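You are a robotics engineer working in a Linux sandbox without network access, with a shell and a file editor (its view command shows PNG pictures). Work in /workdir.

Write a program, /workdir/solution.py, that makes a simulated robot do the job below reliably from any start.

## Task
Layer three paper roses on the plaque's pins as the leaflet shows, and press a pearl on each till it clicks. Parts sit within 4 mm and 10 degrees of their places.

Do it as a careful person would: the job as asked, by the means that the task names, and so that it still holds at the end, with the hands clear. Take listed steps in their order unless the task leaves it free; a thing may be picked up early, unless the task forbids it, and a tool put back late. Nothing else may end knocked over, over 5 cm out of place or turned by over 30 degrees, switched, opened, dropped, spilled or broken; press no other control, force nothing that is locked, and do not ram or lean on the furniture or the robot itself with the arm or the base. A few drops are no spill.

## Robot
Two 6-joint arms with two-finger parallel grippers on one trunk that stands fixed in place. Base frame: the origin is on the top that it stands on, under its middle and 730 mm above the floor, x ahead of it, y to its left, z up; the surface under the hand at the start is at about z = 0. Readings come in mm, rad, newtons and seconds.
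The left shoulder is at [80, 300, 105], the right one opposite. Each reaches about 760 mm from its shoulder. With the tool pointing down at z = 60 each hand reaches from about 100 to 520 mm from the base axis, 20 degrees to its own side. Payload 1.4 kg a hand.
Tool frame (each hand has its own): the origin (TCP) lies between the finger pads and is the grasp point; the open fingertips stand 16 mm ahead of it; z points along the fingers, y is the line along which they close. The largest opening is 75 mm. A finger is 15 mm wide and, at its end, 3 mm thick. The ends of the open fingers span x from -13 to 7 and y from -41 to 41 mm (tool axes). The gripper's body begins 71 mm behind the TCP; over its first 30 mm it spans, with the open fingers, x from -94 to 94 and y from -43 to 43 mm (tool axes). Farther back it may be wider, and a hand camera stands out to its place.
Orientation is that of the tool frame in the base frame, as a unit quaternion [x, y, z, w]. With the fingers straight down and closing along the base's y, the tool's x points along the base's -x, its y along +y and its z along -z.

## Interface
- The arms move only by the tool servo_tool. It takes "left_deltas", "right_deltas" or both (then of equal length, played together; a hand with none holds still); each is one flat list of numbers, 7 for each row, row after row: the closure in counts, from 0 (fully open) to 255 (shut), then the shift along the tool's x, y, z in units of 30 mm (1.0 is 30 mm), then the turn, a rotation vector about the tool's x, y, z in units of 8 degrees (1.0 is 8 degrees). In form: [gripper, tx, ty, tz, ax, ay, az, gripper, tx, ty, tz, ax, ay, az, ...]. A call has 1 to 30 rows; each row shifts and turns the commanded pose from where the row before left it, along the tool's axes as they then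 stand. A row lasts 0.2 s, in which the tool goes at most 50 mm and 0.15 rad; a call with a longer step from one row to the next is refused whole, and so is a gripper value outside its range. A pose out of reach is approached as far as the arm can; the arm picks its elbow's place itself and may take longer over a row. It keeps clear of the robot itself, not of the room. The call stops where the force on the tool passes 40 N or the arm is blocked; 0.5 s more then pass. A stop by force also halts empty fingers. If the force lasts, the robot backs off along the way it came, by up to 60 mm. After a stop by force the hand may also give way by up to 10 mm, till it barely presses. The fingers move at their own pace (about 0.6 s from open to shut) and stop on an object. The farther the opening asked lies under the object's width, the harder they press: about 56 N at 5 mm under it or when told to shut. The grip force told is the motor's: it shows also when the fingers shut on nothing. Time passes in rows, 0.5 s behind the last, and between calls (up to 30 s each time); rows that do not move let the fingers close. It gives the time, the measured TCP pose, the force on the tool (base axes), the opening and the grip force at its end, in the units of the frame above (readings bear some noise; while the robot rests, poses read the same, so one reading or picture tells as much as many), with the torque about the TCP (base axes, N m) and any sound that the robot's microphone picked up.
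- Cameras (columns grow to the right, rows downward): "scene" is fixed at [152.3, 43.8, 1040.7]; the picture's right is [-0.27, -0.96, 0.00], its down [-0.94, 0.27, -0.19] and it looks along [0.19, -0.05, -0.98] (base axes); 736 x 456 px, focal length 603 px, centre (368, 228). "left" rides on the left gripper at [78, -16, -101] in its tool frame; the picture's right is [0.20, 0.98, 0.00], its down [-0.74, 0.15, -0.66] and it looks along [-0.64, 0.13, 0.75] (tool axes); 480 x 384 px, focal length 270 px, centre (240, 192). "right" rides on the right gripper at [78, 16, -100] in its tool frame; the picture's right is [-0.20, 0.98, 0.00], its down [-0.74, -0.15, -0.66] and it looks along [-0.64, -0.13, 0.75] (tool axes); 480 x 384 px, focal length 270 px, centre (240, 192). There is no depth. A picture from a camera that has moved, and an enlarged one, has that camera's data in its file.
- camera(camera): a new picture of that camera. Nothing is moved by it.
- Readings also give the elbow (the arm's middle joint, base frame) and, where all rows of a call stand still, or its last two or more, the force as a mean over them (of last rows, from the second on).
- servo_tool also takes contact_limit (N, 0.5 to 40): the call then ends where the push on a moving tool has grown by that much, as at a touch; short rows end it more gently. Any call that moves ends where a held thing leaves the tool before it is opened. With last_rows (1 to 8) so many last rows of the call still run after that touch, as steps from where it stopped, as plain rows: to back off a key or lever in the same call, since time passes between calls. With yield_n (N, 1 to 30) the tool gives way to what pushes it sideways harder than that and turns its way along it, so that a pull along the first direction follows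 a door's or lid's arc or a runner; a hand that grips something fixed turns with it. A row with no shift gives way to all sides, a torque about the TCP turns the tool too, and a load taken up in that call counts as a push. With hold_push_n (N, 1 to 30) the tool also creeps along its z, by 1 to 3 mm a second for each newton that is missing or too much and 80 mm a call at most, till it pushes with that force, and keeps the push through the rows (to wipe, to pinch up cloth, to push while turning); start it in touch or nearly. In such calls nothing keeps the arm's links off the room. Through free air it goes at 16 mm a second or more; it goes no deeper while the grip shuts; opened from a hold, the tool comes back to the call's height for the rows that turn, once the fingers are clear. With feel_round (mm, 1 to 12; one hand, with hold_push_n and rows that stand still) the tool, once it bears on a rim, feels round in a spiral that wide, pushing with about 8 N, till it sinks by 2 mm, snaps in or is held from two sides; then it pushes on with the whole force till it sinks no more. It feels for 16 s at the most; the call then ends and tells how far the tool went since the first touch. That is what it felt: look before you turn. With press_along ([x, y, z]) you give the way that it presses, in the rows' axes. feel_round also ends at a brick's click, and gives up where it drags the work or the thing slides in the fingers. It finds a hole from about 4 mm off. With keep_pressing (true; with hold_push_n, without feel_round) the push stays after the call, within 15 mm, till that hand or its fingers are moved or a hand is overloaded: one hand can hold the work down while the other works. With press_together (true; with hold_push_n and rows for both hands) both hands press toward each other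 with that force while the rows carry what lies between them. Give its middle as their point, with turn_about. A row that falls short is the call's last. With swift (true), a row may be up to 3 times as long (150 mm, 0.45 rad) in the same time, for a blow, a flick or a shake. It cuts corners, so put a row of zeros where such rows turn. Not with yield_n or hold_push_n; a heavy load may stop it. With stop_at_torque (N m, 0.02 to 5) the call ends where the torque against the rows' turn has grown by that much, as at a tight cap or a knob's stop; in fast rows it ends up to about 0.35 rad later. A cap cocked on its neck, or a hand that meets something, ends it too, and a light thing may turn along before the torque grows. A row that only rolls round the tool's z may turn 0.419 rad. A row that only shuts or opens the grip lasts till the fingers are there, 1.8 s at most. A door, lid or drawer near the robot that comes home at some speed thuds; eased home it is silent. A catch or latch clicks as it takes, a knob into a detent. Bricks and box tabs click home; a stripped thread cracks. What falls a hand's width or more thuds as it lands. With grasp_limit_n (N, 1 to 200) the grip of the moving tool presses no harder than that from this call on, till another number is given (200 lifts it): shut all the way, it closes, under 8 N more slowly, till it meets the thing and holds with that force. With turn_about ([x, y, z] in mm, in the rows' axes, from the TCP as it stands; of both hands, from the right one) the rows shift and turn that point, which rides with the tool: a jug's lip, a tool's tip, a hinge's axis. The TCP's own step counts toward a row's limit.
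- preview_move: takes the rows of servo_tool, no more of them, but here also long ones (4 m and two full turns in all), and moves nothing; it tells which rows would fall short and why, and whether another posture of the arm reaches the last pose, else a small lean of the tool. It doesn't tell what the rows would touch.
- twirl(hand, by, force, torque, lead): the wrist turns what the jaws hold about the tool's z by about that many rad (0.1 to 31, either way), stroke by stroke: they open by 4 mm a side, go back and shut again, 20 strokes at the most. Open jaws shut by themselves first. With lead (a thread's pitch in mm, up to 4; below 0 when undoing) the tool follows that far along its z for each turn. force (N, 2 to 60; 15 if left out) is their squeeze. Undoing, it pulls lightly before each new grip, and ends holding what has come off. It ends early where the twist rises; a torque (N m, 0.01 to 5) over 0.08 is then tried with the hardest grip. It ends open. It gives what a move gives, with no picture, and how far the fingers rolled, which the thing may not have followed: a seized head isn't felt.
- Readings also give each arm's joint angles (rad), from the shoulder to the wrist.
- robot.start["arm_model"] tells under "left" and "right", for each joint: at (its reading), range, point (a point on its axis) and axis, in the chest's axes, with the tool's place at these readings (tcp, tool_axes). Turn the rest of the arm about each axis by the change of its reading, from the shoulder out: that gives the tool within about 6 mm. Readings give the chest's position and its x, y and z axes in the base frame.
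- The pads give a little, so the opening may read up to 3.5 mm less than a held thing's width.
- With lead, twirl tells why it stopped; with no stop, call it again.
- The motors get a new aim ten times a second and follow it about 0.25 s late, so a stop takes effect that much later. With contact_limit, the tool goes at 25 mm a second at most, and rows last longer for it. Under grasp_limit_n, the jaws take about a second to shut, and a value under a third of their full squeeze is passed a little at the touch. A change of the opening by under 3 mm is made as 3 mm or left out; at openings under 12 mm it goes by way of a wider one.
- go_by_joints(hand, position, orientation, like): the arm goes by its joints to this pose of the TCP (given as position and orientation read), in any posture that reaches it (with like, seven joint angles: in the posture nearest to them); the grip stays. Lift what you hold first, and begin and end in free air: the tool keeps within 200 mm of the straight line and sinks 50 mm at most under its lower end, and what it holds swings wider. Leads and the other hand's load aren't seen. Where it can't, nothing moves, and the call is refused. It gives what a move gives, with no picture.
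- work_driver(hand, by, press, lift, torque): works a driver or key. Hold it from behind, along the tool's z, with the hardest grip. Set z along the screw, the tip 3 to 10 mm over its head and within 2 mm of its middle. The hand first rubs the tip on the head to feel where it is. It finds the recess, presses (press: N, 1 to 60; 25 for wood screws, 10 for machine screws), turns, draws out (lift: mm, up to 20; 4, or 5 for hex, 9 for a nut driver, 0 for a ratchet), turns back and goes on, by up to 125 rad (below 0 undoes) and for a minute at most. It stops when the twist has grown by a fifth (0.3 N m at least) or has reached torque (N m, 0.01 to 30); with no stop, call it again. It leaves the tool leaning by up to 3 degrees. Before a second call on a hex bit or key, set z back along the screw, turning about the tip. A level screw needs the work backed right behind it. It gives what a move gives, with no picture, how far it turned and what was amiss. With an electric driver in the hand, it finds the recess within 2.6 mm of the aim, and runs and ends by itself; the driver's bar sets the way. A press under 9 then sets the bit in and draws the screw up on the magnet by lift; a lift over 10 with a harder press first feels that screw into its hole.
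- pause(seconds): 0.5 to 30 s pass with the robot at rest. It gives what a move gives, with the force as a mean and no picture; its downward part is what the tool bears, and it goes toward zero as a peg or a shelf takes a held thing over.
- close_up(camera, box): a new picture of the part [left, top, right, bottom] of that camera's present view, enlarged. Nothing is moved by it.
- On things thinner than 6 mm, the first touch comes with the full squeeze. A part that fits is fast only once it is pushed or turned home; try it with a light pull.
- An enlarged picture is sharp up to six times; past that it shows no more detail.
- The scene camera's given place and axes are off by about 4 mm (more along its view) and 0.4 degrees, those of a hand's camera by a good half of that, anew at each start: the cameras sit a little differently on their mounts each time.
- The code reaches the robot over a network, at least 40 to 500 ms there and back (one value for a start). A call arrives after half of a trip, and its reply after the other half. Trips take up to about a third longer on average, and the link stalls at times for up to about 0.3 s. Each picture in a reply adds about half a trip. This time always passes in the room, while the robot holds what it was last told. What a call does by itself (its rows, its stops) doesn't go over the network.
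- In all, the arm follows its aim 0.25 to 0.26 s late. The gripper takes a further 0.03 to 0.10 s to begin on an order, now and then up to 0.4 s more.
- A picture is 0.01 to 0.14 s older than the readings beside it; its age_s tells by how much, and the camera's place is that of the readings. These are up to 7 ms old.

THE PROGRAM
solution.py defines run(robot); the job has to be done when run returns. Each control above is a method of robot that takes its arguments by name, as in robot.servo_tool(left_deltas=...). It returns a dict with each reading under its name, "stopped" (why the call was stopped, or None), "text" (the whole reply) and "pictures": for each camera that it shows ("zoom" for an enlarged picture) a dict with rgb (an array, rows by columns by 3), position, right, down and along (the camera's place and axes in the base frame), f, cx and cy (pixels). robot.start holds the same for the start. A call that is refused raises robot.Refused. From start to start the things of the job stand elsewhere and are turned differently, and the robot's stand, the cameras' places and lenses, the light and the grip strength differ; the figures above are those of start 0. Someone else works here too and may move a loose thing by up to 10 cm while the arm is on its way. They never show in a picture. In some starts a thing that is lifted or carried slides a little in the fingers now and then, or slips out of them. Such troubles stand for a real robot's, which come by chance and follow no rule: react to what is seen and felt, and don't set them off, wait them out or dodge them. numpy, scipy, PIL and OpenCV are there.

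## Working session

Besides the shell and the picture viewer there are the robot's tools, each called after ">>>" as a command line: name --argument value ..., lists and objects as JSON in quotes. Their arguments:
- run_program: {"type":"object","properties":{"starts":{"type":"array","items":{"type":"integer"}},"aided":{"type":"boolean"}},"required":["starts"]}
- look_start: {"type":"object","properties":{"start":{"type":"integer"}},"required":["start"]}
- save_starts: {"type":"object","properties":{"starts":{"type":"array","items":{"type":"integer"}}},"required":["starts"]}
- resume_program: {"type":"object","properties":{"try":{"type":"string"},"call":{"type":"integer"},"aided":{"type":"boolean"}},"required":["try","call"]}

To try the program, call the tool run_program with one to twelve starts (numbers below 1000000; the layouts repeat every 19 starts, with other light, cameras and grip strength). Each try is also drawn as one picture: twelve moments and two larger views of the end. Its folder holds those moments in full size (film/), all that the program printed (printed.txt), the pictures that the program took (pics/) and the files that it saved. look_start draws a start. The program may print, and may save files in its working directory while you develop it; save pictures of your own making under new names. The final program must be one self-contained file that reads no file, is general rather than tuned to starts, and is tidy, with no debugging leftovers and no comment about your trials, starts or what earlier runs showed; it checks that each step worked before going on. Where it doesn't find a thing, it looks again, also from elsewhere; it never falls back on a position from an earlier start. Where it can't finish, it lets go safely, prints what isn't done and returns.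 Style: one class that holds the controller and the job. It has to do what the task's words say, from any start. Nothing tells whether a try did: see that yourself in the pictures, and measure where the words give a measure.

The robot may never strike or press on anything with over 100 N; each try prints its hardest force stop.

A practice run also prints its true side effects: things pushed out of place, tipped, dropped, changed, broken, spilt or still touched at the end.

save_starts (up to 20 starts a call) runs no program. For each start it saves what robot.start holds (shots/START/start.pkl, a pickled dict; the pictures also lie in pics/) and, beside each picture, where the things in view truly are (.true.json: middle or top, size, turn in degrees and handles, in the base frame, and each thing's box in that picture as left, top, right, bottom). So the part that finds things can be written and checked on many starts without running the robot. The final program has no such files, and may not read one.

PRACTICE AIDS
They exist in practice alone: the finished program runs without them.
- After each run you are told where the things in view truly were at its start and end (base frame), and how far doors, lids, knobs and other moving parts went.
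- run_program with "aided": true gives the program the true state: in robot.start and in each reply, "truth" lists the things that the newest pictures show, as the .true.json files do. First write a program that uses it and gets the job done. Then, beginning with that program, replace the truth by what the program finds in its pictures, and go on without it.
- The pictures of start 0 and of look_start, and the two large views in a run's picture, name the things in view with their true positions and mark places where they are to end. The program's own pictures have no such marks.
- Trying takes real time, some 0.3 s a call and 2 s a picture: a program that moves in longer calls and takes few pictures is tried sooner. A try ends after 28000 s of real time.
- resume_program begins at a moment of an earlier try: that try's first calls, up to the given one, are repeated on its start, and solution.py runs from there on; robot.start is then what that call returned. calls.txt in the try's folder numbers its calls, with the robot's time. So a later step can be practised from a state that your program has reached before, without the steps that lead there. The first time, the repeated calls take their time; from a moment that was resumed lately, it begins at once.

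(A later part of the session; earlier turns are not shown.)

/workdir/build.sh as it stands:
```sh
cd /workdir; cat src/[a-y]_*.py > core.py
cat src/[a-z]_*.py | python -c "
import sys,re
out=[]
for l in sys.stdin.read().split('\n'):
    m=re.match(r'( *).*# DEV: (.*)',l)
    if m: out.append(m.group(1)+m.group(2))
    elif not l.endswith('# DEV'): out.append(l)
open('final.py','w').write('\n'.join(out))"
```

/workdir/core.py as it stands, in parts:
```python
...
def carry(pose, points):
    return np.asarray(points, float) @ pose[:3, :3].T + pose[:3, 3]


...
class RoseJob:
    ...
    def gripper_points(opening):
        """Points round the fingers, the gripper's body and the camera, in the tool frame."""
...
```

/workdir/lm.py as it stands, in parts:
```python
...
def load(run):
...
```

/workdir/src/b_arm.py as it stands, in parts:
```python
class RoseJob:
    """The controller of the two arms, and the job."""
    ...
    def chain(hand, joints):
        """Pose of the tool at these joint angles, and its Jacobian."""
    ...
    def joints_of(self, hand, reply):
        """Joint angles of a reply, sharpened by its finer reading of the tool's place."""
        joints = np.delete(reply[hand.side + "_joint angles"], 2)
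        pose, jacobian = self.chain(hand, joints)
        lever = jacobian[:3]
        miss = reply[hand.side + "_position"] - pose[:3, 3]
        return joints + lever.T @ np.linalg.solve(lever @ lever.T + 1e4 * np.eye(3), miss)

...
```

```bash
cd /workdir && cat src/f_round.py src/g_hold.py src/h_job.py src/z_tail.py
```

```text
    # ---------------------------------------------------------------- looking round

    def round_foot(self, hand, radius, outward, height, lean):
        """Tool pose at a distance from the arm's foot, so many degrees to its own side."""
        heading = np.radians(outward) * (1 if hand.side == "left" else -1)
        place = self.foot(hand) + radius * np.array([np.cos(heading), np.sin(heading)])
        return pose_with(attitude(heading, np.radians(lean)), np.r_[place, height])

    def park(self, hand):
        if not hand.parked:
            self.go(hand, self.round_foot(hand, *PARKING), rise=120 - self.lowest(self.tool(hand)))
            hand.parked = True

    def travel(self, hand, pose):
        """Take the tool up, over and down to a pose, with the other hand out of the way."""
        self.park(self.other(hand))
        hand.parked = False
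        here = self.tool(hand)
        way = difference(pose, here)
        if np.hypot(*way[:2]) < 10 and np.linalg.norm(way[3:]) < 0.2:
            self.go(hand, pose)
        else:
            self.go(hand, pose, rise=CLEAR_HEIGHT - self.lowest(here), fall=CLEAR_HEIGHT - self.lowest(pose))

    def calibrate(self, hand):
        """Learn an arm's errors over the mat, and tie the arm to the mat's middle. Gives the views."""
        views = [self.view_of(self.robot.start["pictures"][hand.side])]
        self.fit_mount(hand, views)
        self.locate(hand, views[0])
        for place in FIRST_LOOKS:
            self.go(hand, self.round_foot(hand, *place))
            views.append(self.look(hand))
        self.park(hand)
        lines = np.round(np.vstack([view.on_grid for view in views]) / GRID).astype(int)
        if len(lines) < 200:
            raise RuntimeError("the mat is not in view")
        ahead = np.convolve(np.bincount(lines[:, 0].clip(0)), np.ones(int(2 * MAT_HALF[0] / GRID))).argmax()
        rows, counts = np.unique(lines[:, 1], return_counts=True)
        side = 1 if hand.side == "left" else -1
        last_lines = np.array([ahead, side * (side * rows[counts >= 8]).max()]) * GRID
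        middle = last_lines - (MAT_HALF - GRID / 2) * (1, side)
        self.mat = middle if self.mat is None else self.mat
        hand.errors[18:20] += self.mat - middle
        hand.knows_mat = True
        for view in views:
            view.pose[:2, 3] += self.mat - middle
        return views

    def look_at(self, place, height=110.0):
        """Look at a place of the table from above, with the nearer hand; from higher up beyond the mat's ends."""
        hand = self.nearest_hand(place)
        radius = np.clip(self.distance(hand, place) - 30, 140, 430)
        outward = np.degrees(self.bearing(hand, place)) * (1 if hand.side == "left" else -1)
        height += 25 * (abs(place[1] - self.mat[1]) > MAT_HALF[1] - 80)
        self.travel(hand, self.round_foot(hand, radius, np.clip(outward, -75, 75), height, -8 * (radius < 220)))
        if hand.opening < FULL_OPENING - 5:
            self.set_grip(hand, FULL_OPENING)
        return hand, self.look(hand)

    def search(self, is_found, near, offset, height):
        """Look the table over, from near a place outward, till something is found."""
        last = np.asarray(near[:2])
        places = [last, *(np.mgrid[-170:151:160, -400:401:160].reshape(2, -1).T + self.mat + offset)]
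        while places and not is_found():
            hand = self.nearest_hand(last)
            cost = [np.linalg.norm(each - last) + np.linalg.norm(each - near[:2]) + 150 * (self.nearest_hand(each) is not hand)
                    for each in places]
            last = places.pop(int(np.argmin(cost)))
            self.observe(*self.look_at(last, height))

    # ---------------------------------------------------------------- taking and setting down

    def settle(self, hand, point, goal, sideways, upward, tries=4):
        """Bring a point of the tool to a goal, going by the arm's readings."""
        for _ in range(tries):
            place = carry(self.tool(hand), point)
            miss = goal - place
            if np.hypot(*miss[:2]) < sideways and abs(miss[2]) < upward:
                break
            self.shift(hand, place, miss * [1, 1, abs(miss[2]) > 0.7 * upward])

    def inspect(self, hand, part):
        """Look closely at a part; False if it is gone or doesn't lie as was thought."""
        view = self.look(hand)
        self.observe(hand, view, part)
        centre, axis = part.centre, part.axis
        close = self.enlarge(hand, view, centre, WIDTHS[part.kind] / 2 + 16)
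        self.read_close(close, part)
        part.sightings = [close] if part.kind == "pearl" else part.sightings[-2:] + [close]
        self.fit_part(part)
        if len(part.sightings) > 1 and min(self.judge(part, each)[1] for each in part.sightings) < 0.85:
            part.sightings = [close]
            self.fit_part(part)
        if not self.is_borne_out(part, close):
            self.forget(part)
            self.observe(hand, view)
            return False
        sure = part.axis[2] == 1 or part.kind == "pearl" or len(part.sightings) > 1
        return sure and np.linalg.norm(part.centre - centre) < 6 and part.axis @ axis > 0.975

    def approach(self, plan):
        """Lower the open fingers round a part; False if a close look shows that it lies otherwise than planned for."""
        hand, part, before = plan.hand, plan.part, plan.part.centre
        self.travel(hand, lifted(plan.pose, 32))
        self.set_grip(hand, WIDTHS[part.kind] + SPARE_OPENING)
        if not self.inspect(hand, part):
            return False
        plan.pose = nudged(plan.pose, np.r_[part.centre - before, 0, 0, 0])
        self.go(hand, lifted(plan.pose, 1.5), 10)
        self.settle(hand, (0, 0, TIP), carry(plan.pose, (0, 0, TIP)), 1.3, 1.2)
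        return True

    def grip(self, plan):
        hand, kind = plan.hand, plan.part.kind
        self.forget(plan.part)
        self.set_grip(hand, 0, 8, grasp_limit_n=SQUEEZE[kind])
        if not -4 < hand.opening - WIDTHS[kind] < (5 if kind == "pearl" else 2):
            self.let_go(hand, WIDTHS[kind] + SPARE_OPENING)
            raise RuntimeError("the fingers have missed it")
        plan.pose, plan.width, hand.load = self.tool(hand), hand.opening, plan

    def mark(self, plan, base):
        """Where a look shows the base of an upright part, near base and on its level."""
        close = self.enlarge(plan.hand, self.look(plan.hand), base + HUB * UP, 15)
        pixel, clarity = self.find_mark(close, plan.part.kind, base, UP)
        plan.clarity = clarity  # DEV
        if clarity < 1.3:
            raise RuntimeError("its middle can't be made out")
        return on_level(close, pixel, base[2])

    def centre_on(self, plan, base, middle):
        """By eye, shift the open fingers till an upright part's base lies at this y of the tool. Gives the base."""
        base = self.mark(plan, base)
        for _ in range(3):
            point = carry(inverse(self.tool(plan.hand)), base)
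            if abs(point[1] - middle) < 0.4:
                break
            self.settle(plan.hand, (point[0], middle, point[2]), base, 0.3, 2.0)
            base = self.mark(plan, base)
        return base

    def grip_upright(self, plan):
        """Grip a part so evenly that it doesn't tip, and find its base and its axis in the tool's frame."""
        hand, part = plan.hand, plan.part
        before, middle = part.centre - MIDDLE * UP, hand.middle
        for tolerance in (1.0, 1.2, 1.5, 2.0):
            before = self.centre_on(plan, before, middle)
            self.grip(plan)
            after, tool = self.mark(plan, before), self.tool(hand)
            sight = self.camera(hand)[0][:3, 3] - after
            across = unit(tool[:3, 1] * (1, 1, 0))
            rise, push = np.linalg.solve(np.c_[-sight / sight[2], across][:2], (after - before)[:2])
            rise = np.clip(rise, 0, 0.3 + 0.8 * abs(push)) * (part.kind != "pearl")
            axis = unit(UP - across * np.sign(push) * rise / TIPPING_LEVER)
            plan.base = carry(inverse(tool), after + rise * sight / sight[2] + HUB * (UP - axis))
            plan.axis, middle = axis @ tool[:3, :3], carry(inverse(tool), before)[1] + 0.55 * push
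            self.held_info(plan, before, rise, push)  # DEV
            if rise < tolerance and abs(plan.base[1]) < 2.5:
                hand.middle += 0.5 * (plan.base[1] - hand.middle)
                return
            hand.load = None
            self.set_grip(hand, WIDTHS[part.kind] + 8, 8)
        raise RuntimeError("it doesn't sit straight in the fingers")

    def let_go(self, hand, opening):
        """Open the fingers and lift them clear."""
        hand.load = None
        self.set_grip(hand, opening, 2)
        self.pass_through(hand, [self.above(hand, hand.joints, 32)], 15)

    def put_down(self, plan):
        """Set the held part down on a free spot, and see how it lies there."""
        hand, part = plan.hand, plan.part
        held = inverse(plan.pose) @ frame(standing(part.axis), part.centre)
        pose = self.plan_put(plan, plan.lean if plan.end is None else plan.end)
        if pose is None:
            raise RuntimeError("there is no room to set it down")
        self.travel(hand, lifted(pose, 20))
        self.look(hand)
        self.go(hand, lifted(pose, 1.5), 10)
        self.settle(hand, (0, 0, TIP), carry(pose, (0, 0, TIP)), 4.0, 1.0)
        self.last_seen[part.kind, part.colour] = (self.tool(hand) @ held)[:3, 3]
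        self.let_go(hand, WIDTHS[part.kind] + SPARE_OPENING)
        self.set_grip(hand, FULL_OPENING)
        self.observe(hand, self.look(hand))

    # ---------------------------------------------------------------- building the roses

    def slide(self, plan, view):
        """How far the held part has slid in the fingers."""
        close = self.enlarge(plan.hand, view, carry(self.tool(plan.hand), plan.base) + HUB * UP, 15)
        tool = self.tool(plan.hand)
        base = carry(tool, plan.base)
        pixel = self.find_mark(close, plan.part.kind, base, tool[:3, :3] @ plan.axis)[0]
        plan.slid = (pixel - project(close, base)) / close.scale  # DEV
        return np.linalg.norm(pixel - project(close, base)) / close.scale

    def look_at_plaque(self, hand):
        view = self.look(hand)
        self.sees_plaque = self.track_plaque(view)
        if not self.sees_plaque:
            raise RuntimeError("the plaque isn't where it was")
        return view

    def line_up(self, hand, point, index, offset, gap, tolerance):
        """By eye, bring a point of the tool a gap above an offset from a pin's tip, on the arc that the shoulder lowers it along."""
        for count in range(14):
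            self.look_at_plaque(hand)
            place = carry(self.tool(hand), point)
            miss, arc = self.pin(index) + offset - place, self.levers(hand, place)[:, 1]
            if np.linalg.norm(miss - arc / arc[2] * miss[2]) < tolerance * (1 + count / 12) and abs(miss[2] + gap) < 2.5:
                break
            self.shift(hand, place, miss + arc / arc[2] * gap, 2.2)

    def thread(self, plan):
        """Slide the held part onto its pin."""
        hand, index, is_pearl = plan.hand, plan.index, plan.part.kind == "pearl"
        wanted, enough = 5.0, 4.0 if is_pearl else 3.3
        rotation = attitude(self.bearing(hand, self.pin(index)), plan.lean)
        rotation = standing(rotation @ plan.axis).T @ rotation

        def depth():
            return PIN_TOP - carry(self.tool(hand), plan.base)[2]

        for outward in (0.0, 1.0):
            self.travel(hand, pose_with(rotation, self.pin(index) + 8 * UP, plan.base))
            if self.slide(plan, self.look_at_plaque(hand)) > 0.7:
                raise RuntimeError("it has slid in the fingers")
            offset = np.r_[outward * unit(self.pin(index)[:2] - self.foot(hand)), -2.5]
            self.settle(hand, plan.base, self.pin(index) + offset + 7.5 * UP, 1.5, 2.5, 2)
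            self.line_up(hand, plan.base, index, offset, 7.0, 0.45)
            self.sink(hand, plan.base, PIN_TOP - wanted)
            if is_pearl and depth() < wanted:
                self.bear_down(hand, 22, lambda: depth() > wanted)
            if self.has_clicked or (self.slide(plan, self.look_at_plaque(hand)) < 1.2 and depth() > enough):
                return
        raise RuntimeError("it doesn't go on its pin")

    def is_on_pin(self, kind, index):
        """Whether a look at a pin shows a pearl on it, or its topmost hub as high as the next layer's should be."""
        pin = self.pin(index)
        hand = min(self.hands.values(), key=lambda hand: np.linalg.norm(self.tool(hand)[:3, 3] - pin))
        self.travel(hand, self.over_pin(hand, index, 0, (0, 0, TIP), 36))
        view = self.look_at_plaque(hand)
        pin, hub = self.pin(index), PLAQUE_TOP + self.heights[index] * PITCH + HUB
        close = self.enlarge(hand, view, np.r_[pin[:2], hub], 22)
        close.slopes = slopes(close, 1.3)
        if kind == "pearl":
            centres = pin + np.mgrid[-1:1.1:0.25, -1:1.1:0.25, -2:4.1:0.5].reshape(3, -1).T
            self.seat_info = self.pearl_edges(close, centres, UP + 0 * centres).max()  # DEV
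            return self.pearl_edges(close, centres, UP + 0 * centres).max() > 0.7
        toward = unit((close.pose[:3, 3] - pin) * (1, 1, 0))
        spokes = circle(1)[circle(1) @ toward > 0.2]
        rises, plays = np.mgrid[PLAQUE_TOP - PIN_TOP:0:0.25, -0.9:0.91:0.15].reshape(2, -1, 1, 1)
        arcs = pin + rises * UP + plays * np.cross(UP, toward) + HOLE * spokes
        score = np.sqrt(edge_strength(close.slopes, *outline(close, arcs, np.cross(UP, spokes)))).mean(1)
        self.seat_info = PIN_TOP + rises[score.argmax()].item() - hub, score.max() / np.median(score)  # DEV
        return abs(PIN_TOP + rises[score.argmax()].item() - hub) < 0.45 * PITCH and score.max() > 1.8 * np.median(score)

    def press(self, index):
        """Press the pearl on a pin with the shut fingertips till it clicks."""
        hand, tips, top = self.nearest_hand(self.pin(index)), np.array([1.5, 0, TIP]), PEARL - 6.5

        def is_through():
            miss = carry(self.tool(hand), tips) - self.pin(index)
            return self.has_clicked or miss[2] < top - 6.5 or np.hypot(*miss[:2]) > 4.5

        self.set_grip(hand, 0, 4)
        for most in (38, 46, 54):
            self.travel(hand, self.over_pin(hand, index, 0, tips, top + 7))
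            self.line_up(hand, tips, index, top * UP, 4.0, 0.8)
            self.settle(hand, tips, self.pin(index) + (top - 0.5) * UP, 1.5, 1.0, 2)
            self.bear_down(hand, most, is_through)
            if self.has_clicked:
                return
        raise RuntimeError("the pearl doesn't click")

    # ---------------------------------------------------------------- the job

    def locate_plaque(self, views=()):
        """Find the plaque in these views, and else look the mat over for it."""
        views = list(views)
        for offset in ((-50, 0), (-50, 160), (-50, -160), (-130, 80), (-130, -80), (70, 80), (70, -80), (-50, 0)):
            guess = self.find_plaque(views)
            if guess is not None:
                self.plaque = guess
                views.append(self.look_at(guess[:2])[1])
                self.sees_plaque = self.track_plaque(views[-1])
                if self.sees_plaque:
                    return
            views.append(self.look_at(self.mat + offset, 150)[1])
        raise RuntimeError("the plaque is not in view")

    def free(self, hand):
        """Get a hand under control and empty after a step that failed."""
        plan = hand.load
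        if plan:
            self.last_seen[plan.part.kind, plan.part.colour] = self.tool(hand)[:3, 3]
            self.note(self.robot.pause(seconds=0.8))
            if self.has_clicked or hand.opening < plan.width - 5:
                hand.load = None
                self.set_grip(hand, plan.width + 8, 4)
        if hand.adrift:
            self.regain(hand)
        if hand.load:
            self.put_down(plan)

    def recover(self):
        for hand in self.hands.values():
            self.free(hand)
        if not self.sees_plaque:
            self.locate_plaque()

    def choose(self, kind, index, search):
        """The handiest part for a step of a rose, searched for if none is known; None if none is found."""
        colour = dict(leaf="green", pearl="white").get(kind, ROSES[index])
        server = self.nearest_hand(self.pin(index))

        def candidates():
            return [part for part in self.parts if (part.kind, part.colour) == (kind, colour)]

        def effort(part):
            return self.distance(server, part.centre) - 150 * (part.axis[2] == 1) + 200 * len(self.misses_at(part))

        self.search(candidates, self.last_seen.get((kind, colour), self.pin(index)), *search)
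        return min(candidates(), key=effort, default=None)

    def bring(self, plan):
        """Carry out a plan: leave the part on its pin, or set it down upright for the next plan."""
        if not self.approach(plan):
            return
        if plan.end is None:
            self.grip_upright(plan)
            self.last_seen[plan.part.kind, plan.part.colour], self.may_be_on_pin = self.pin(plan.index), True
            self.thread(plan)
            self.let_go(plan.hand, WIDTHS[plan.part.kind] + 8)
        else:
            self.grip(plan)
            self.put_down(plan)

    def add(self, kind, index):
        """Put a part on a pin, and press it home if it is a pearl; where a try fails, try in other ways."""
        self.has_clicked = self.may_be_on_pin = False
        trouble, searches = "it can't be taken", list(SEARCHES)
        for attempt in range(24):
            plan = None
            try:
                self.recover()
                if self.has_clicked or (self.may_be_on_pin and self.is_on_pin(kind, index)):
                    if kind == "pearl" and not self.has_clicked:
                        self.press(index)
                    self.heights[index] += 1
                    return
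                if not searches:
                    break
                part = self.choose(kind, index, searches[0])
                self.may_be_on_pin = part is None
                if part is None:
                    trouble, searches = "it is nowhere to be seen", searches[1:]
                else:
                    plan = self.plan(part, index, max(attempt - 3, 0) * 2.0)
                    self.bring(plan)
            except (RuntimeError, self.robot.Refused) as error:
                trouble = error
                self.misses += [plan] if plan else []
                self.trouble(error)  # DEV
        raise LookupError(trouble)

    def build(self):
        """Go through the leaflet's steps; a rose for which one fails gets no further parts."""
        self.locate_plaque([view for hand in self.hands.values() for view in self.calibrate(hand)])
        self.search(lambda: len(self.parts) >= len(STEPS) * len(ROSES), self.mat + (0, MAT_HALF[1]), *SEARCHES[0])
        for step, kind in enumerate(STEPS):
            for index, colour in enumerate(ROSES):
                try:
                    if self.heights[index] == step:
                        self.add(kind, index)
                except LookupError as error:
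                    print(f"Giving up the {NAMES[kind]} of the {colour} rose: {error}.")

    def withdraw(self, hand):
        """Set down what a hand still holds, and take it clear of the work."""
        try:
            self.free(hand)
            self.park(hand)
        except (RuntimeError, self.robot.Refused) as error:
            print(f"The {hand.side} hand lets go where it is: {error}.")
            self.robot.servo_tool(**{hand.side + "_deltas": [0] * 7 * 4})

    def run(self):
        try:
            self.build()
        except (RuntimeError, self.robot.Refused) as error:
            print(f"Giving up: {error}.")
        for hand in sorted(self.hands.values(), key=lambda hand: hand.parked):
            self.withdraw(hand)
        for colour, count in zip(ROSES, self.heights):
            missing = ", ".join(NAMES[kind] for kind in STEPS[count:])
            print(f"Not done on the {colour} rose: {missing}." if missing else f"The {colour} rose is done.")


def run(robot):
    RoseJob(robot).run()
```

```bash
cd /workdir && cat dev.py devsol.py ed.py lm.py rp.py t70.py
```

```text
import sys,pickle,time,traceback; sys.path.insert(0,'/workdir')
from core import *
np.set_printoptions(precision=2,suppress=True,linewidth=220)
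def pack(r):
    r=dict(r); r['pictures']={k:dict(v,rgb=None,jpg=cv2.imencode('.jpg',np.asarray(v['rgb'])[...,::-1],[cv2.IMWRITE_JPEG_QUALITY,97,cv2.IMWRITE_JPEG_SAMPLING_FACTOR,cv2.IMWRITE_JPEG_SAMPLING_FACTOR_444])[1].tobytes()) for k,v in (r.get('pictures') or {}).items()}; return r
def unjpg(b): return np.ascontiguousarray(cv2.imdecode(np.frombuffer(b,np.uint8),1)[...,::-1])
class Spy:
    def __init__(s,robot): s.r=robot; s.start=robot.start; s.Refused=robot.Refused; s.log=[('start',{},robot.start)]; s.out=open('out.txt','w',buffering=1); s.clock=0; s.tag=None; s.budget=400; s.f=open('log.stream','wb'); s.done=0
    def __getattr__(s,n):
        def f(**k):
            if len(s.log)>s.budget: raise KeyboardInterrupt('budget')
            s.save()
            try: r=getattr(s.r,n)(**k)
            except s.Refused as e: s.p('   !! refused',n,e); raise
            s.log.append((n,dict(k,tag=s.tag),pack(r))); s.clock=r.get('clock',s.clock)
            extra=[l for l in r['text'].split('\n') if not l.startswith(('clock','left_','right_','chest','left joints allow','right joints allow'))]
            if n not in('camera','close_up') and (r['stopped'] or extra): s.p('   !!',n,r['stopped'],extra)
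            return r
        return f
    def p(s,*a): print(f'[{len(s.log)-1:3d} {s.clock:5.0f}]',*[round(float(x),2) if isinstance(x,(float,np.floating)) else x for x in a],file=s.out)
    def save(s):
        while s.done<len(s.log): pickle.dump(s.log[s.done],s.f); s.log[s.done]=None; s.done+=1
        s.f.flush()
rad=np.radians
def bearing(H,p): return np.arctan2(p[1]-H.points[0,1],p[0]-H.points[0,0])
def held(R,tip,off=(0,0,TIP)): return frame(R,np.asarray(tip,float)-R@off)
def desc(p): return f"{p.kind} {p.colour} {p.centre.round(1)} tilt {np.degrees(np.arccos(p.axis[2])):.0f} az {np.degrees(np.arctan2(p.axis[1],p.axis[0])):.0f} n{len(p.sightings)} q{np.round(getattr(p,'quality',0),2)}"
def pdesc(J,pl):
    R=pl.pose[:3,:3]; return f"{pl.hand.side} head {np.degrees(np.arctan2(-R[0,1],R[1,1])):.0f} (bear {np.degrees(J.bearing(pl.hand,pl.part.centre)):.0f} r {J.distance(pl.hand,pl.part.centre):.0f}) lean {np.degrees(pl.lean):.0f} end {None if pl.end is None else round(np.degrees(pl.end))} crowd {J.crowding(pl.pose[None],pl.part)[0]:.1f}"

class Dev(RoseJob):
    def stash(s,v,**k):
        s.robot.log[-1][1]['view']={**{a:b for a,b in vars(v).items() if a not in('free','maps','on_grid','rgb','slopes')},'grid':len(getattr(v,'on_grid',())),'mat':s.mat,'plaque':s.plaque,'heights':list(s.heights),**k}; v.call=len(s.robot.log)-1
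    def look(s,h):
        v=super().look(h); s.stash(v,tool=s.tool(h),mount=h.mount,opening=h.opening); return v
    def enlarge(s,h,v,p,r):
        z=super().enlarge(h,v,p,r); s.stash(z,point=p,tool=s.tool(h),mount=h.mount,opening=h.opening,why=sys._getframe(1).f_code.co_name,load=h.load and h.load.part.kind); return z
    def name_blob(s,close,kinds,colour,centre):
        old=list(s.parts); super().name_blob(close,kinds,colour,centre); new=[p for p in s.parts if not any(p is q for q in old)]
        s.robot.p('   unnamed',kinds,colour,centre.round()) if not new else s.robot.p('   found',desc(new[0]),'REPLACES' if len(old)==len(s.parts) else '')
    def trouble(s,e): s.robot.p('TROUBLE',repr(e),[f.name for f in traceback.extract_tb(e.__traceback__)][2:])
    def add(s,kind,index):
        s.robot.p('=====',kind,index); s.robot.tag=(kind,index); return super().add(kind,index)
    def plan(s,*a):
        t=time.process_time(); pl=super().plan(*a); s.robot.p('plan',desc(pl.part),'|',pdesc(s,pl),f'{time.process_time()-t:.1f}s'); return pl
    def inspect(s,h,p):
        r=super().inspect(h,p); s.robot.p('  inspect',r,desc(p)); return r
    def grip(s,pl):
        try: super().grip(pl)
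        finally: s.robot.p('  grip opening',pl.hand.opening)
    def put_down(s,pl):
        s.robot.p('  put_down'); super().put_down(pl); s.robot.p('  put at',s.last_seen[pl.part.kind,pl.part.colour])
    def centre_on(s,pl,base,middle):
        n=len(s.robot.log); r=super().centre_on(pl,base,middle); s.robot.p('  centred',len(s.robot.log)-n,'calls; aim',middle,'at',carry(inverse(s.tool(pl.hand)),r),'moved',(r-base)[:2],'clarity',pl.clarity); return r
    def held_info(s,pl,before,rise,push):
        s.robot.p('  hold',pl.base,'rise',rise,'push',push,'clarity',pl.clarity)
    def slide(s,pl,v):
        try: return super().slide(pl,v)
        finally: s.robot.p('  check',getattr(pl,'slid',None),'base-pin',carry(s.tool(pl.hand),pl.base)-s.pin(pl.index),'axis',np.degrees((s.tool(pl.hand)[:3,:3]@pl.axis)[:2]),'open',pl.hand.opening)
    def line_up(s,h,point,index,offset,gap,tol):
        n=len(s.robot.log); super().line_up(h,point,index,offset,gap,tol); s.robot.p('  lined',len(s.robot.log)-n,'calls',carry(s.tool(h),point)-s.pin(index),'plaque',s.plaque*[1,1,57.3])
    def sink(s,h,point,height):
        n=len(s.robot.log); super().sink(h,point,height); s.robot.p('  sunk',len(s.robot.log)-n,'calls',carry(s.tool(h),point)[2]-height,'r',s.distance(h,s.tool(h)[:3,3]))
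    def bear_down(s,h,most,thru):
        a=s.tool(h)[:3,3]; super().bear_down(h,most,thru); s.robot.p('  bore',most,s.tool(h)[:3,3]-a,'clicked',s.has_clicked)
    def track_plaque(s,v):
        a=s.plaque; r=super().track_plaque(v)
        if not r or np.linalg.norm((s.plaque-a)*[1,1,100])>1: s.robot.p('   plaque',r,(s.plaque-a)*[1,1,57.3],v.plaque_fit)
        return r
    def is_on_pin(s,*a):
        r=super().is_on_pin(*a); s.robot.p('  seated',r,getattr(s,'seat_info','')); return r
def getview(log,i):
    v=Record(**log[i][1]['view']); v.rgb=list(log[i][2]['pictures'].values())[0]['rgb']; h=Record(side=v.side,mount=v.mount,opening=v.opening); v.free=RoseJob.free_of_gripper(h,v)
    J=RoseJob(None); J.mat,J.plaque,J.heights=v.mat,v.plaque,v.heights; return J,v
import sys,os; sys.path.insert(0,'/workdir')
from dev import *
class Flipper(Dev):
    def add(J,kind,index):
        if (kind,index)==('leaf',0): flips(J.robot,J)
        if kind=='pearl': raise KeyboardInterrupt('enough')
        return super().add(kind,index)
def flips(S,J):
    for n,kind in enumerate(('small','medium','large','leaf')*2):
      try:
        J.recover(); S.tag=('flip',kind)
        c=[p for p in J.parts if p.kind==kind and p.axis[2]==1 and not hasattr(p,'done')]
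        p=min(c,key=lambda p:J.distance(J.nearest_hand(p.centre),p.centre)); H=J.nearest_hand(p.centre)
        opts=[(J.crowding(J.grasp(p,h,rad(-36))[None],p)[0]+J.strain(H,J.grasp(p,h,rad(-36))),h) for h in rad(np.arange(0,360,10))]
        pl=Record(part=p,hand=H,pose=J.grasp(p,min(opts)[1],rad(-36)),lean=rad(-36),end=0,index=1)
        if min(opts)[0]>10 or not J.approach(pl): continue
        J.grip(pl)
        spots=np.mgrid[-40:81:20,-300:301:20].reshape(2,-1).T+J.mat; spots=spots[(J.distance(H,spots)>340)&(J.distance(H,spots)<440)]
        sp=spots[J.gaps(np.c_[spots,9+0*spots[:,0]],None).argmax()]; b=J.bearing(H,sp)
        J.travel(H,pose_with(attitude(b,0),np.r_[sp,150]))
        J.pass_through(H,[J.reach_leaning(H,pose_with(attitude(b,rad(l)),np.r_[sp,z])) for l,z in((45,160),(85,165),(100,165))],30)
        H.load=None; J.set_grip(H,75,4)
        J.pass_through(H,[J.reach_leaning(H,pose_with(attitude(b,rad(l)),np.r_[sp,z])) for l,z in((85,170),(45,160),(0,120))],30)
        n0=set(map(id,J.parts)); J.observe(H,J.look(H)); new=[q for q in J.parts if id(q) not in n0]
        S.p('DROPPED',kind,'at',sp,[desc(q) for q in new])
        for q in new[:1]: q.done=1
      except (RuntimeError,S.Refused,ValueError,TypeError) as e: J.trouble(e)
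def run(robot):
    S=Spy(robot); S.budget=1500; n=int(os.getcwd().split('start')[-1])
    J=(Flipper if 900<=n<1000 else Dev)(S)
    try: J.run()
    except BaseException as e: S.p('END',traceback.format_exc())
    S.p('done',J.heights,'cpu',time.process_time()); S.save()
def sub(f,a,b,n=1):
    s=open('/workdir/src/'+f).read(); assert s.count(a)==n,(f,a,s.count(a)); open('/workdir/src/'+f,'w').write(s.replace(a,b))
def method(f,name,text):
    import re
    s=open('/workdir/src/'+f).read()
    m=re.search(r'(    @staticmethod\n)?    def '+name+r'\(.*?(?=\n\n    (?:def |@static|# ----)|\n*\Z)',s,re.S); assert m,name
    open('/workdir/src/'+f,'w').write(s[:m.start()]+text.strip('\n')+s[m.end():])
import sys,pickle,numpy as np,cv2,glob,os
def tile(ims,cols,w,out='tmp/a.png'):
    ims=[cv2.resize(i,(w,int(w*.8)),interpolation=cv2.INTER_AREA if i.shape[1]>w else cv2.INTER_CUBIC) for i in ims]
    while len(ims)%cols: ims.append(0*ims[0])
    cv2.imwrite(out,np.vstack([np.hstack(ims[k:k+cols]) for k in range(0,len(ims),cols)])[...,::-1])
class Pic(dict):
    def __getitem__(s,k):
        if k=='rgb' and 'jpg' in s: return np.ascontiguousarray(cv2.imdecode(np.frombuffer(s['jpg'],np.uint8),1)[...,::-1])
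        return dict.__getitem__(s,k)
def load(run):
    d=sorted(glob.glob(f'/workdir/runs/{run}*'),key=len)[0]
    if os.path.exists(d+'/log.pkl'): return pickle.load(open(d+'/log.pkl','rb'))
    log=[]; f=open(d+'/log.stream','rb')
    while 1:
        try: e=pickle.load(f)
        except Exception: break
        e[2]['pictures']={k:Pic(v) for k,v in e[2]['pictures'].items()}; log.append(e)
    return log
def lab(im,t): im=np.ascontiguousarray((255*(im/255)**.8).astype('u1')); cv2.putText(im,str(t),(4,18),0,.6,(255,255,0),2); return im
def pic(log,i): return list(log[int(i)][2]['pictures'].values())[0]['rgb']
if __name__=='__main__':
    log=load(sys.argv[1])
    tile([lab(pic(log,i),i) for i in sys.argv[4:]],int(sys.argv[2]),int(sys.argv[3]))
from dev import *
from lm import *
class Replay:
    class Refused(Exception): pass
    def __init__(s,log): s.log=log; s.i=0; s.start=log[0][2]; s.tag=None
    def __getattr__(s,n):
        def f(**k):
            s.i+=1
            assert s.log[s.i][0]==n,(s.i,n,s.log[s.i][0])
            return s.log[s.i][2]
        return f
from rp import *
log=load('019_start13') if 'load' in globals() else None
class Rb: start=log[0][2]
J=RoseJob(Rb); H=J.hands['left']
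print(J.levers(H,J.tool(H)[:3,3]))
for h in J.hands.values():
    print(J.reach(h,J.round_foot(h,*PARKING)), h.limits.T)
# planner on the awkward part of start 13
J.mat=np.array([390.,-110]); J.plaque=np.array([339.8,-109.8,0]); J.heights=[1,1,1]
for c in ([149.7,-218.2,7],[150,-180,7],[170,-300,7],[150,0,7],[150,-120,7]):
  J.misses=[]
  for kind in ('large',):
    p=Record(kind=kind,colour='pink',centre=np.array(c,float),axis=UP,sightings=[]); J.parts=[p]
    for k in range(4):
        try:
            pl=J.plan(p,0,0); print(c,pdesc(J,pl)); J.misses.append(pl)
        except RuntimeError as e: print(c,e); break
```

```bash
cd /workdir && sh build.sh && cp final.py solution.py && cp -r src tmp/src022 && python -c "import solution" && grep -c DEV solution.py; wc -l solution.py; grep -h "robot's body\|meet the" runs/*/out.txt | sed 's/^\[[^]]*\]//' | sort | uniq -c | sort -rn | head -20
```

```text
0
1591 solution.py
     49     !! servo_tool None ['left hand out of reach, approached as far as the arm can: row 1 (row 1: the arm would meet the other arm; short by 4.0 mm and 0.017 rad)']
     19     !! servo_tool None ['left hand out of reach, approached as far as the arm can: row 1 (row 1: the arm would meet the other arm; short by 5.0 mm and 0.017 rad)']
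     16     !! servo_tool None ["right hand out of reach, approached as far as the arm can: row 2 (row 2: the arm would meet the robot's body; short by 5.0 mm and 0.0 rad)"]
     13     !! servo_tool None ["right hand out of reach, approached as far as the arm can: row 2 (row 2: the arm would meet the robot's body; short by 6.0 mm and 0.0 rad)"]
     11     !! servo_tool None ["right hand out of reach, approached as far as the arm can: row 2 (row 2: the arm would meet the robot's body; short by 4.0 mm and 0.0 rad)"]
      3     !! servo_tool None ["right hand out of reach, approached as far as the arm can: row 2 (row 2: the arm would meet the robot's body; short by 7.0 mm and 0.0 rad)"]
      2     !! servo_tool None ['left hand out of reach, approached as far as the arm can: row 13 (row 13: the arm would meet the other arm; short by 3.0 mm and 0.0 rad)']
      2     !! servo_tool None ["right hand out of reach, approached as far as the arm can: row 3 (row 3: the arm would meet the robot's body; short by 20.0 mm and 0.017 rad)"]
      1  MAP 0 90 90 20 left hand would fall short: row 19, 20, 21, 22, 23 (row 19: the arm would meet the robot's body; short by 4.0 mm and 0.0 rad; no clear posture reaches the last pose from here)
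      1  MAP 0 90 90 0 left hand would fall short: row 19, 20, 21, 22, 23 (row 19: the arm would meet the robot's body; short by 4.0 mm and 0.0 rad; no clear posture reaches the last pose from here)
      1  MAP 0 90 90 -36 left hand would fall short: row 20, 21, 22, 23 (row 20: the arm would meet the robot's body; short by 9.0 mm and 0.0 rad; no clear posture reaches the last pose from here)
      1  MAP 0 90 90 -20 left hand would fall short: row 20, 21, 22, 23 (row 20: the arm would meet the robot's body; short by 9.0 mm and 0.0 rad; no clear posture reaches the last pose from here)
      1  MAP 0 90 45 36 left hand would fall short: row 19, 20, 21, 22, 23 (row 19: the arm would meet the robot's body; short by 10.0 mm and 0.0 rad; no clear posture reaches the last pose from here)
      1  MAP 0 90 45 20 left hand would fall short: row 21, 22, 23 (row 21: the arm would meet the robot's body; short by 12.0 mm and 0.0 rad; no clear posture reaches the last pose from here)
      1  MAP 0 90 45 0 left hand would fall short: row 21, 22, 23 (row 21: the arm would meet the robot's body; short by 10.0 mm and 0.0 rad; no clear posture reaches the last pose from here)
      1  MAP 0 90 45 -20 left hand would fall short: row 21, 22, 23 (row 21: the arm would meet the robot's body; short by 6.0 mm and 0.0 rad; no clear posture reaches the last pose from here)
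      1  MAP 0 90 0 36 left hand would fall short: row 9, 10, 11, 12, 13, 14, 15, 16, 17, 18, 19, 20, 21, 22, 23 (row 9: the arm would meet the robot's body; short by 5.0 mm and 0.0 rad; no clear posture reaches the last pose from here)
      1  MAP 0 90 0 20 left hand would fall short: row 15, 16, 17, 18, 19, 20, 21, 22, 23 (row 15: the arm would meet the robot's body; short by 12.0 mm and 0.0 rad; no clear posture reaches the last pose from here; it does with the tool turned by [0.349, 0.367, 0.122] rad about the base axes)
      1  MAP 0 90 0 0 left hand would fall short: row 21, 22, 23 (row 21: the arm would meet the robot's body; short by 10.0 mm and 0.0 rad; no clear posture reaches the last pose from here; it does with the tool turned by [0.192, 0.192, 0.0] rad about the base axes)
      1  MAP 0 90 -60 36 left hand would fall short: row 18, 19, 20, 21, 22, 23 (row 18: the arm would meet the robot's body; short by 5.0 mm and 0.0 rad; no clear posture reaches the last pose from here)
```

>>> run_program --starts '[1,2]'

```text
start 1: the program ran to its end; ended at 1625 s after 944 calls; force stops 0; side effects: none; picture: runs/023_start1/film.png
truly, at the start (base frame, mm): green leaf layer middle [368.0, 359.0, 16.0], turned -119.0 degrees; green leaf layer middle [345.0, -266.0, 16.0], turned -155.0 degrees; green leaf layer middle [448.0, -128.0, 16.0], turned 40.0 degrees; large pink petal layer middle [432.0, -352.0, 16.0], turned -45.0 degrees; large yellow petal layer middle [161.0, 187.0, 7.0], turned -149.0 degrees; large teal petal layer middle [513.0, 218.0, 16.0], turned 14.0 degrees; medium pink petal layer middle [396.0, 225.0, 16.0], turned -66.0 degrees; medium yellow petal layer middle [171.0, -81.0, 7.0], turned 40.0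 degrees; medium teal petal layer middle [281.0, 332.0, 16.0], turned 92.0 degrees; small pink petal layer middle [523.0, -65.0, 16.0], turned 138.0 degrees; small yellow petal layer middle [515.0, -143.0, 16.0], turned 176.0 degrees; small teal petal layer middle [348.0, -164.0, 16.0], turned 15.0 degrees; pearl cap middle [512.0, 66.0, 16.0], turned 37.0 degrees; pearl cap middle [505.0, -13.0, 16.0], turned -173.0 degrees; pearl cap middle [422.0, 11.0, 16.0], turned -72.0 degrees; wooden heart middle [499.0, -460.0, 9.0], turned -75.0 degrees
truly, at the end (base frame, mm): green leaf layer middle [341.0, 72.0, 30.0], turned -154.0 degrees; green leaf layer middle [354.0, 0.0, 30.0], turned -118.0 degrees; green leaf layer middle [341.0, -72.0, 30.0], turned 61.0 degrees; large pink petal layer middle [342.0, 72.0, 36.0], turned 19.0 degrees; large yellow petal layer middle [353.0, 0.0, 36.0], turned 166.0 degrees; large teal petal layer middle [342.0, -72.0, 36.0], turned -29.0 degrees; medium pink petal layer middle [341.0, 72.0, 41.0], turned -95.0 degrees; medium yellow petal layer middle [353.0, 0.0, 41.0], turned 18.0 degrees; medium teal petal layer middle [341.0, -72.0, 41.0], turned -85.0 degrees; small pink petal layer middle [341.0, 72.0, 47.0], turned -140.0 degrees; small yellow petal layer middle [353.0, 0.0, 47.0], turned -67.0 degrees; small teal petal layer middle [341.0, -72.0, 47.0], turned 27.0 degrees; pearl cap middle [342.0, -72.0, 55.0], turned 27.0 degrees; pearl cap middle [354.0, 0.0, 55.0], turned -8.0 degrees; pearl cap middle [342.0, 72.0, 55.0], turned -10.0 degrees; teal t-shirt middle [338.0, -500.0, 33.0], its own corners (two of the hem, then the upper outer ends) [[259.0, -447.0, 2.0], [434.0, -427.0, 5.0], [405.0, -495.0, 1.0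], [316.0, -503.0, 1.0]], the middle of its top edge [402.0, -517.0, 2.0], 18% lying open
The pink rose is done.
The yellow rose is done.
The teal rose is done.

start 2: the program ran to its end; ended at 1626 s after 993 calls; force stops 0; side effects: none; picture: runs/023_start2/film.png
truly, at the start (base frame, mm): green leaf layer middle [356.0, 396.0, 16.0], turned 73.0 degrees; green leaf layer middle [489.0, -238.0, 16.0], turned -65.0 degrees; green leaf layer middle [432.0, -145.0, 16.0], turned -134.0 degrees; large pink petal layer middle [226.0, -63.0, 16.0], turned 15.0 degrees; large yellow petal layer middle [211.0, 215.0, 11.0], turned 60.0 degrees; large teal petal layer middle [501.0, 252.0, 16.0], turned 25.0 degrees; medium pink petal layer middle [411.0, 256.0, 16.0], turned -76.0 degrees; medium yellow petal layer middle [353.0, -212.0, 16.0], turned 21.0 degrees; medium teal petal layer middle [233.0, 348.0, 16.0], turned -8.0 degrees; small pink petal layer middle [481.0, -72.0, 16.0], turned -174.0 degrees; small yellow petal layer middle [448.0, 115.0, 16.0], turned -64.0 degrees; small teal petal layer middle [410.0, 197.0, 16.0], turned -173.0 degrees; pearl cap middle [535.0, 80.0, 16.0], turned 65.0 degrees; pearl cap middle [521.0, -30.0, 16.0], turned -163.0 degrees; pearl cap middle [534.0, 116.0, 16.0], turned 150.0 degrees; teal t-shirt middle [338.0, -450.0, 33.0], its own corners (two of the hem, then the upper outer ends) [[259.0, -397.0, 2.0], [434.0, -377.0, 5.0], [405.0, -445.0, 1.0], [316.0, -453.0, 1.0]], the middle of its top edge [402.0, -467.0, 2.0], 18% lying open
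truly, at the end (base frame, mm): green leaf layer middle [342.0, 123.0, 30.0], turned 27.0 degrees; green leaf layer middle [341.0, -22.0, 30.0], turned -2.0 degrees; green leaf layer middle [353.0, 50.0, 30.0], turned -104.0 degrees; large pink petal layer middle [342.0, 123.0, 36.0], turned 43.0 degrees; large yellow petal layer middle [353.0, 51.0, 36.0], turned 15.0 degrees; large teal petal layer middle [341.0, -22.0, 36.0], turned -14.0 degrees; medium pink petal layer middle [342.0, 123.0, 41.0], turned -99.0 degrees; medium yellow petal layer middle [353.0, 50.0, 41.0], turned 60.0 degrees; medium teal petal layer middle [342.0, -21.0, 41.0], turned -105.0 degrees; small pink petal layer middle [342.0, 123.0, 47.0], turned 146.0 degrees; small yellow petal layer middle [353.0, 50.0, 47.0], turned -30.0 degrees; small teal petal layer middle [342.0, -21.0, 47.0], turned 160.0 degrees; pearl cap middle [341.0, 122.0, 55.0], turned 128.0 degrees; pearl cap middle [353.0, 50.0, 55.0], turned 99.0 degrees; pearl cap middle [342.0, -22.0, 55.0], turned 135.0 degrees; teal t-shirt middle [338.0, -450.0, 33.0], its own corners (two of the hem, then the upper outer ends) [[259.0, -397.0, 2.0], [434.0, -377.0, 5.0], [405.0, -445.0, 1.0], [316.0, -453.0, 1.0]], the middle of its top edge [402.0, -467.0, 2.0], 18% lying open
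The pink rose is done.
The yellow rose is done.
The teal rose is done.
```

```bash
cd /workdir && grep -l "robot's body" runs/*/out.txt; cat > t73.py <<'E'
from rp import *
import re
for run in sys.argv[1:]:
    log=load(run)
    class Rb: start=log[0][2]
    J=RoseJob(Rb); seen=[]
    for i,(n,k,r) in enumerate(log):
        if n=='servo_tool' and "robot's body" in r['text']:
            side='left' if 'left hand out' in r['text'] else 'right'; H=J.hands[side]
            q=J.joints_of(H,r); T=J.chain(H,q)[0]
            if any(np.linalg.norm(T[:3,3]-s)<8 for s in seen): continue
            seen.append(T[:3,3])
            pts=carry(T,J.gripper_points(0)); wr=carry(T,[(0,0,-150),(0,0,-200),(0,0,-250)])
            print(run,i,side,'tcp',T[:3,3].round(),'z',T[:3,2],'x',T[:3,0],'q',q,'cam',carry(T,CAMERA).round(),'minx',pts[pts[:,0].argmin()].round(),'minr',pts[np.hypot(*pts[:,:2].T).argmin()].round(),re.findall(r'row \d+: .*?rad',r['text']),len(k[side+'_deltas'])//7)
E
python t73.py 022_start25 022_start6 022_start903 019_start903 018_start5 018_start6 018_start900; python - <<'E'
import sys; sys.path.insert(0,'/workdir')
from rp import *
log=load('022_start25'); m=log[0][2]['arm_model']; print(m['right']); print({k:v for k,v in log[0][2].items() if k not in('pictures','arm_model','text')})
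E
```

```text
runs/018_start5/out.txt
runs/018_start6/out.txt
runs/018_start900/out.txt
runs/019_start903/out.txt
runs/022_start25/out.txt
runs/022_start6/out.txt
runs/022_start903/out.txt
022_start25 936 right tcp [153. -67.  88.] z [ 0.55 -0.37 -0.75] x [ 0.62 -0.43  0.66] q [ 1.65  0.39  1.84  1.42  2.11 -0.75] cam [146. -63. 215.] minx [ 11. -25. 101.] minr [ 24.  -6. 101.] ["row 25: the arm would meet the robot's body; short by 10.0 mm and 0.0 rad"] 30
022_start25 956 right tcp [155. -75.  86.] z [ 0.54 -0.39 -0.74] x [ 0.61 -0.43  0.67] q [ 1.64  0.38  1.87  1.42  2.11 -0.74] cam [148. -69. 213.] minx [ 13. -30.  99.] minr [ 26. -12.  99.] ["row 2: the arm would meet the robot's body; short by 6.0 mm and 0.0 rad"] 7
022_start6 821 right tcp [174. -78.  37.] z [ 0.28  0.54 -0.8 ] x [-0.4  -0.69 -0.6 ] q [ 1.09 -0.46  2.62  0.33  1.57  0.03] cam [ 115. -186.   71.] minx [  62. -186.   56.] minr [128. -69. 110.] ["row 2: the arm would meet the robot's body; short by 8.0 mm and 0.017 rad"] 6
022_start903 113 left tcp [207. 254. 118.] z [ 0.43  0.1  -0.9 ] x [0.63 0.68 0.37] q [ 1.08 -0.73  2.45  1.3   2.01 -1.31] cam [213. 298. 238.] minx [ 72. 212. 165.] minr [131. 145. 186.] ["row 30: the arm would meet the robot's body; short by 4.0 mm and 0.052 rad"] 30
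022_start903 170 left tcp [211. 195.  97.] z [ 0.5   0.05 -0.86] x [0.83 0.24 0.5 ] q [ 1.33 -0.6   2.53  1.12  2.1  -1.58] cam [225. 209. 223.] minx [ 67. 211. 135.] minr [ 89. 122. 142.] ["row 27: the arm would meet the robot's body; short by 4.0 mm and 0.07 rad"] 30
019_start903 103 left tcp [202. 241. 119.] z [ 0.44  0.06 -0.9 ] x [0.69 0.62 0.38] q [ 1.18 -0.73  2.45  1.3   2.01 -1.3 ] cam [211. 284. 239.] minx [ 63. 211. 165.] minr [116. 139. 186.] ["row 26: the arm would meet the robot's body; short by 6.0 mm and 0.105 rad"] 30
019_start903 148 left tcp [212. 195.  98.] z [ 0.51  0.05 -0.86] x [0.83 0.23 0.5 ] q [ 1.32 -0.61  2.54  1.12  2.1  -1.61] cam [226. 208. 224.] minx [ 69. 213. 135.] minr [ 89. 123. 142.] ["row 28: the arm would meet the robot's body; short by 7.0 mm and 0.105 rad"] 30
018_start5 363 left tcp [206. 292. 124.] z [ 0.43 -0.18 -0.89] x [ 0.4  -0.84  0.36] q [-0.8  -0.86  2.47  1.34  1.12  1.32] cam [194. 245. 242.] minx [ 85. 369. 168.] minr [167. 197. 242.] ["row 22: the arm would meet the robot's body; short by 4.0 mm and 0.07 rad"] 30
018_start6 135 right tcp [ 180. -222.   47.] z [ 0.02  0.16 -0.99] x [-0.36 -0.92 -0.16] q [ 0.61 -0.45  2.46  1.02  1.45 -0.58] cam [ 149. -310.  135.] minx [  96. -321.  135.] minr [ 170. -127.  130.] ["row 3: the arm would meet the robot's body; short by 6.0 mm and 0.0 rad"] 8
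{'at': [0.00925, 0.45187, 0.0, 1.28631, 1.41965, 1.55614, 0.01484], 'range': [[-2.58309, 3.01942], [-1.53589, 2.05949], [0.0, 0.0], [0.03491, 3.05433], [-1.53589, 1.53589], [0.03491, 3.10669], [-2.05949, 2.05949]], 'point': [[60.0, -300.0, -40.9], [80.0, -299.8, 0.0], [80.0, -299.8, 0.0], [195.3, -298.7, 237.5], [446.8, -296.4, 255.9], [485.1, -296.0, 181.3], [445.1, -295.9, 146.6]], 'axis': [[0.0, 0.0, 1.0], [-0.0093, 1.0, 0.0], [0.0, 0.0, 0.0], [-0.0093, 1.0, 0.0], [-0.0093, 1.0, 0.0], [-0.9998, -0.0093, 0.0161], [-0.0163, 0.0145, -0.9998]], 'slides': [False, False, False, False, False, False, False], 'tcp': [398.9, -293.7, 16.4], 'tool_axes': [[-0.9999, 0.0056, 0.0163], [0.0058, 0.9999, 0.0144], [-0.0163, 0.0145, -0.9998]]}
{'stopped': None, 'clock': 0.0, 'left_position': [398.0, 293.7, 106.9], 'left_orientation': [-0.003, 1.0, -0.007, -0.004], 'left_contact_force': [0.3, -0.7, 0.3], 'left_moment': [-0.02, -0.03, 0.02], 'left_opening': 75.0, 'left_grip_force': 0.1, 'left_joint angles': [0.009, 0.438, 0.0, 1.365, 1.349, 1.557, 0.017], 'left_elbow': [192.1, 299.1, 344.0], 'right_position': [399.0, -293.8, 121.4], 'right_orientation': [0.003, 1.0, 0.007, -0.008], 'right_contact_force': [0.0, 0.2, -0.8], 'right_moment': [0.01, -0.02, -0.02], 'right_opening': 75.0, 'right_grip_force': 0.1, 'right_joint angles': [0.009, 0.452, 0.0, 1.286, 1.419, 1.557, 0.016], 'right_elbow': [194.9, -299.3, 343.0], 'chest position': [-0.0, 0.1, 105.0], 'chest axes': [[1.0, 0.0, 0.0], [0.0, 1.0, 0.0], [0.0, 0.0, 1.0]]}
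```

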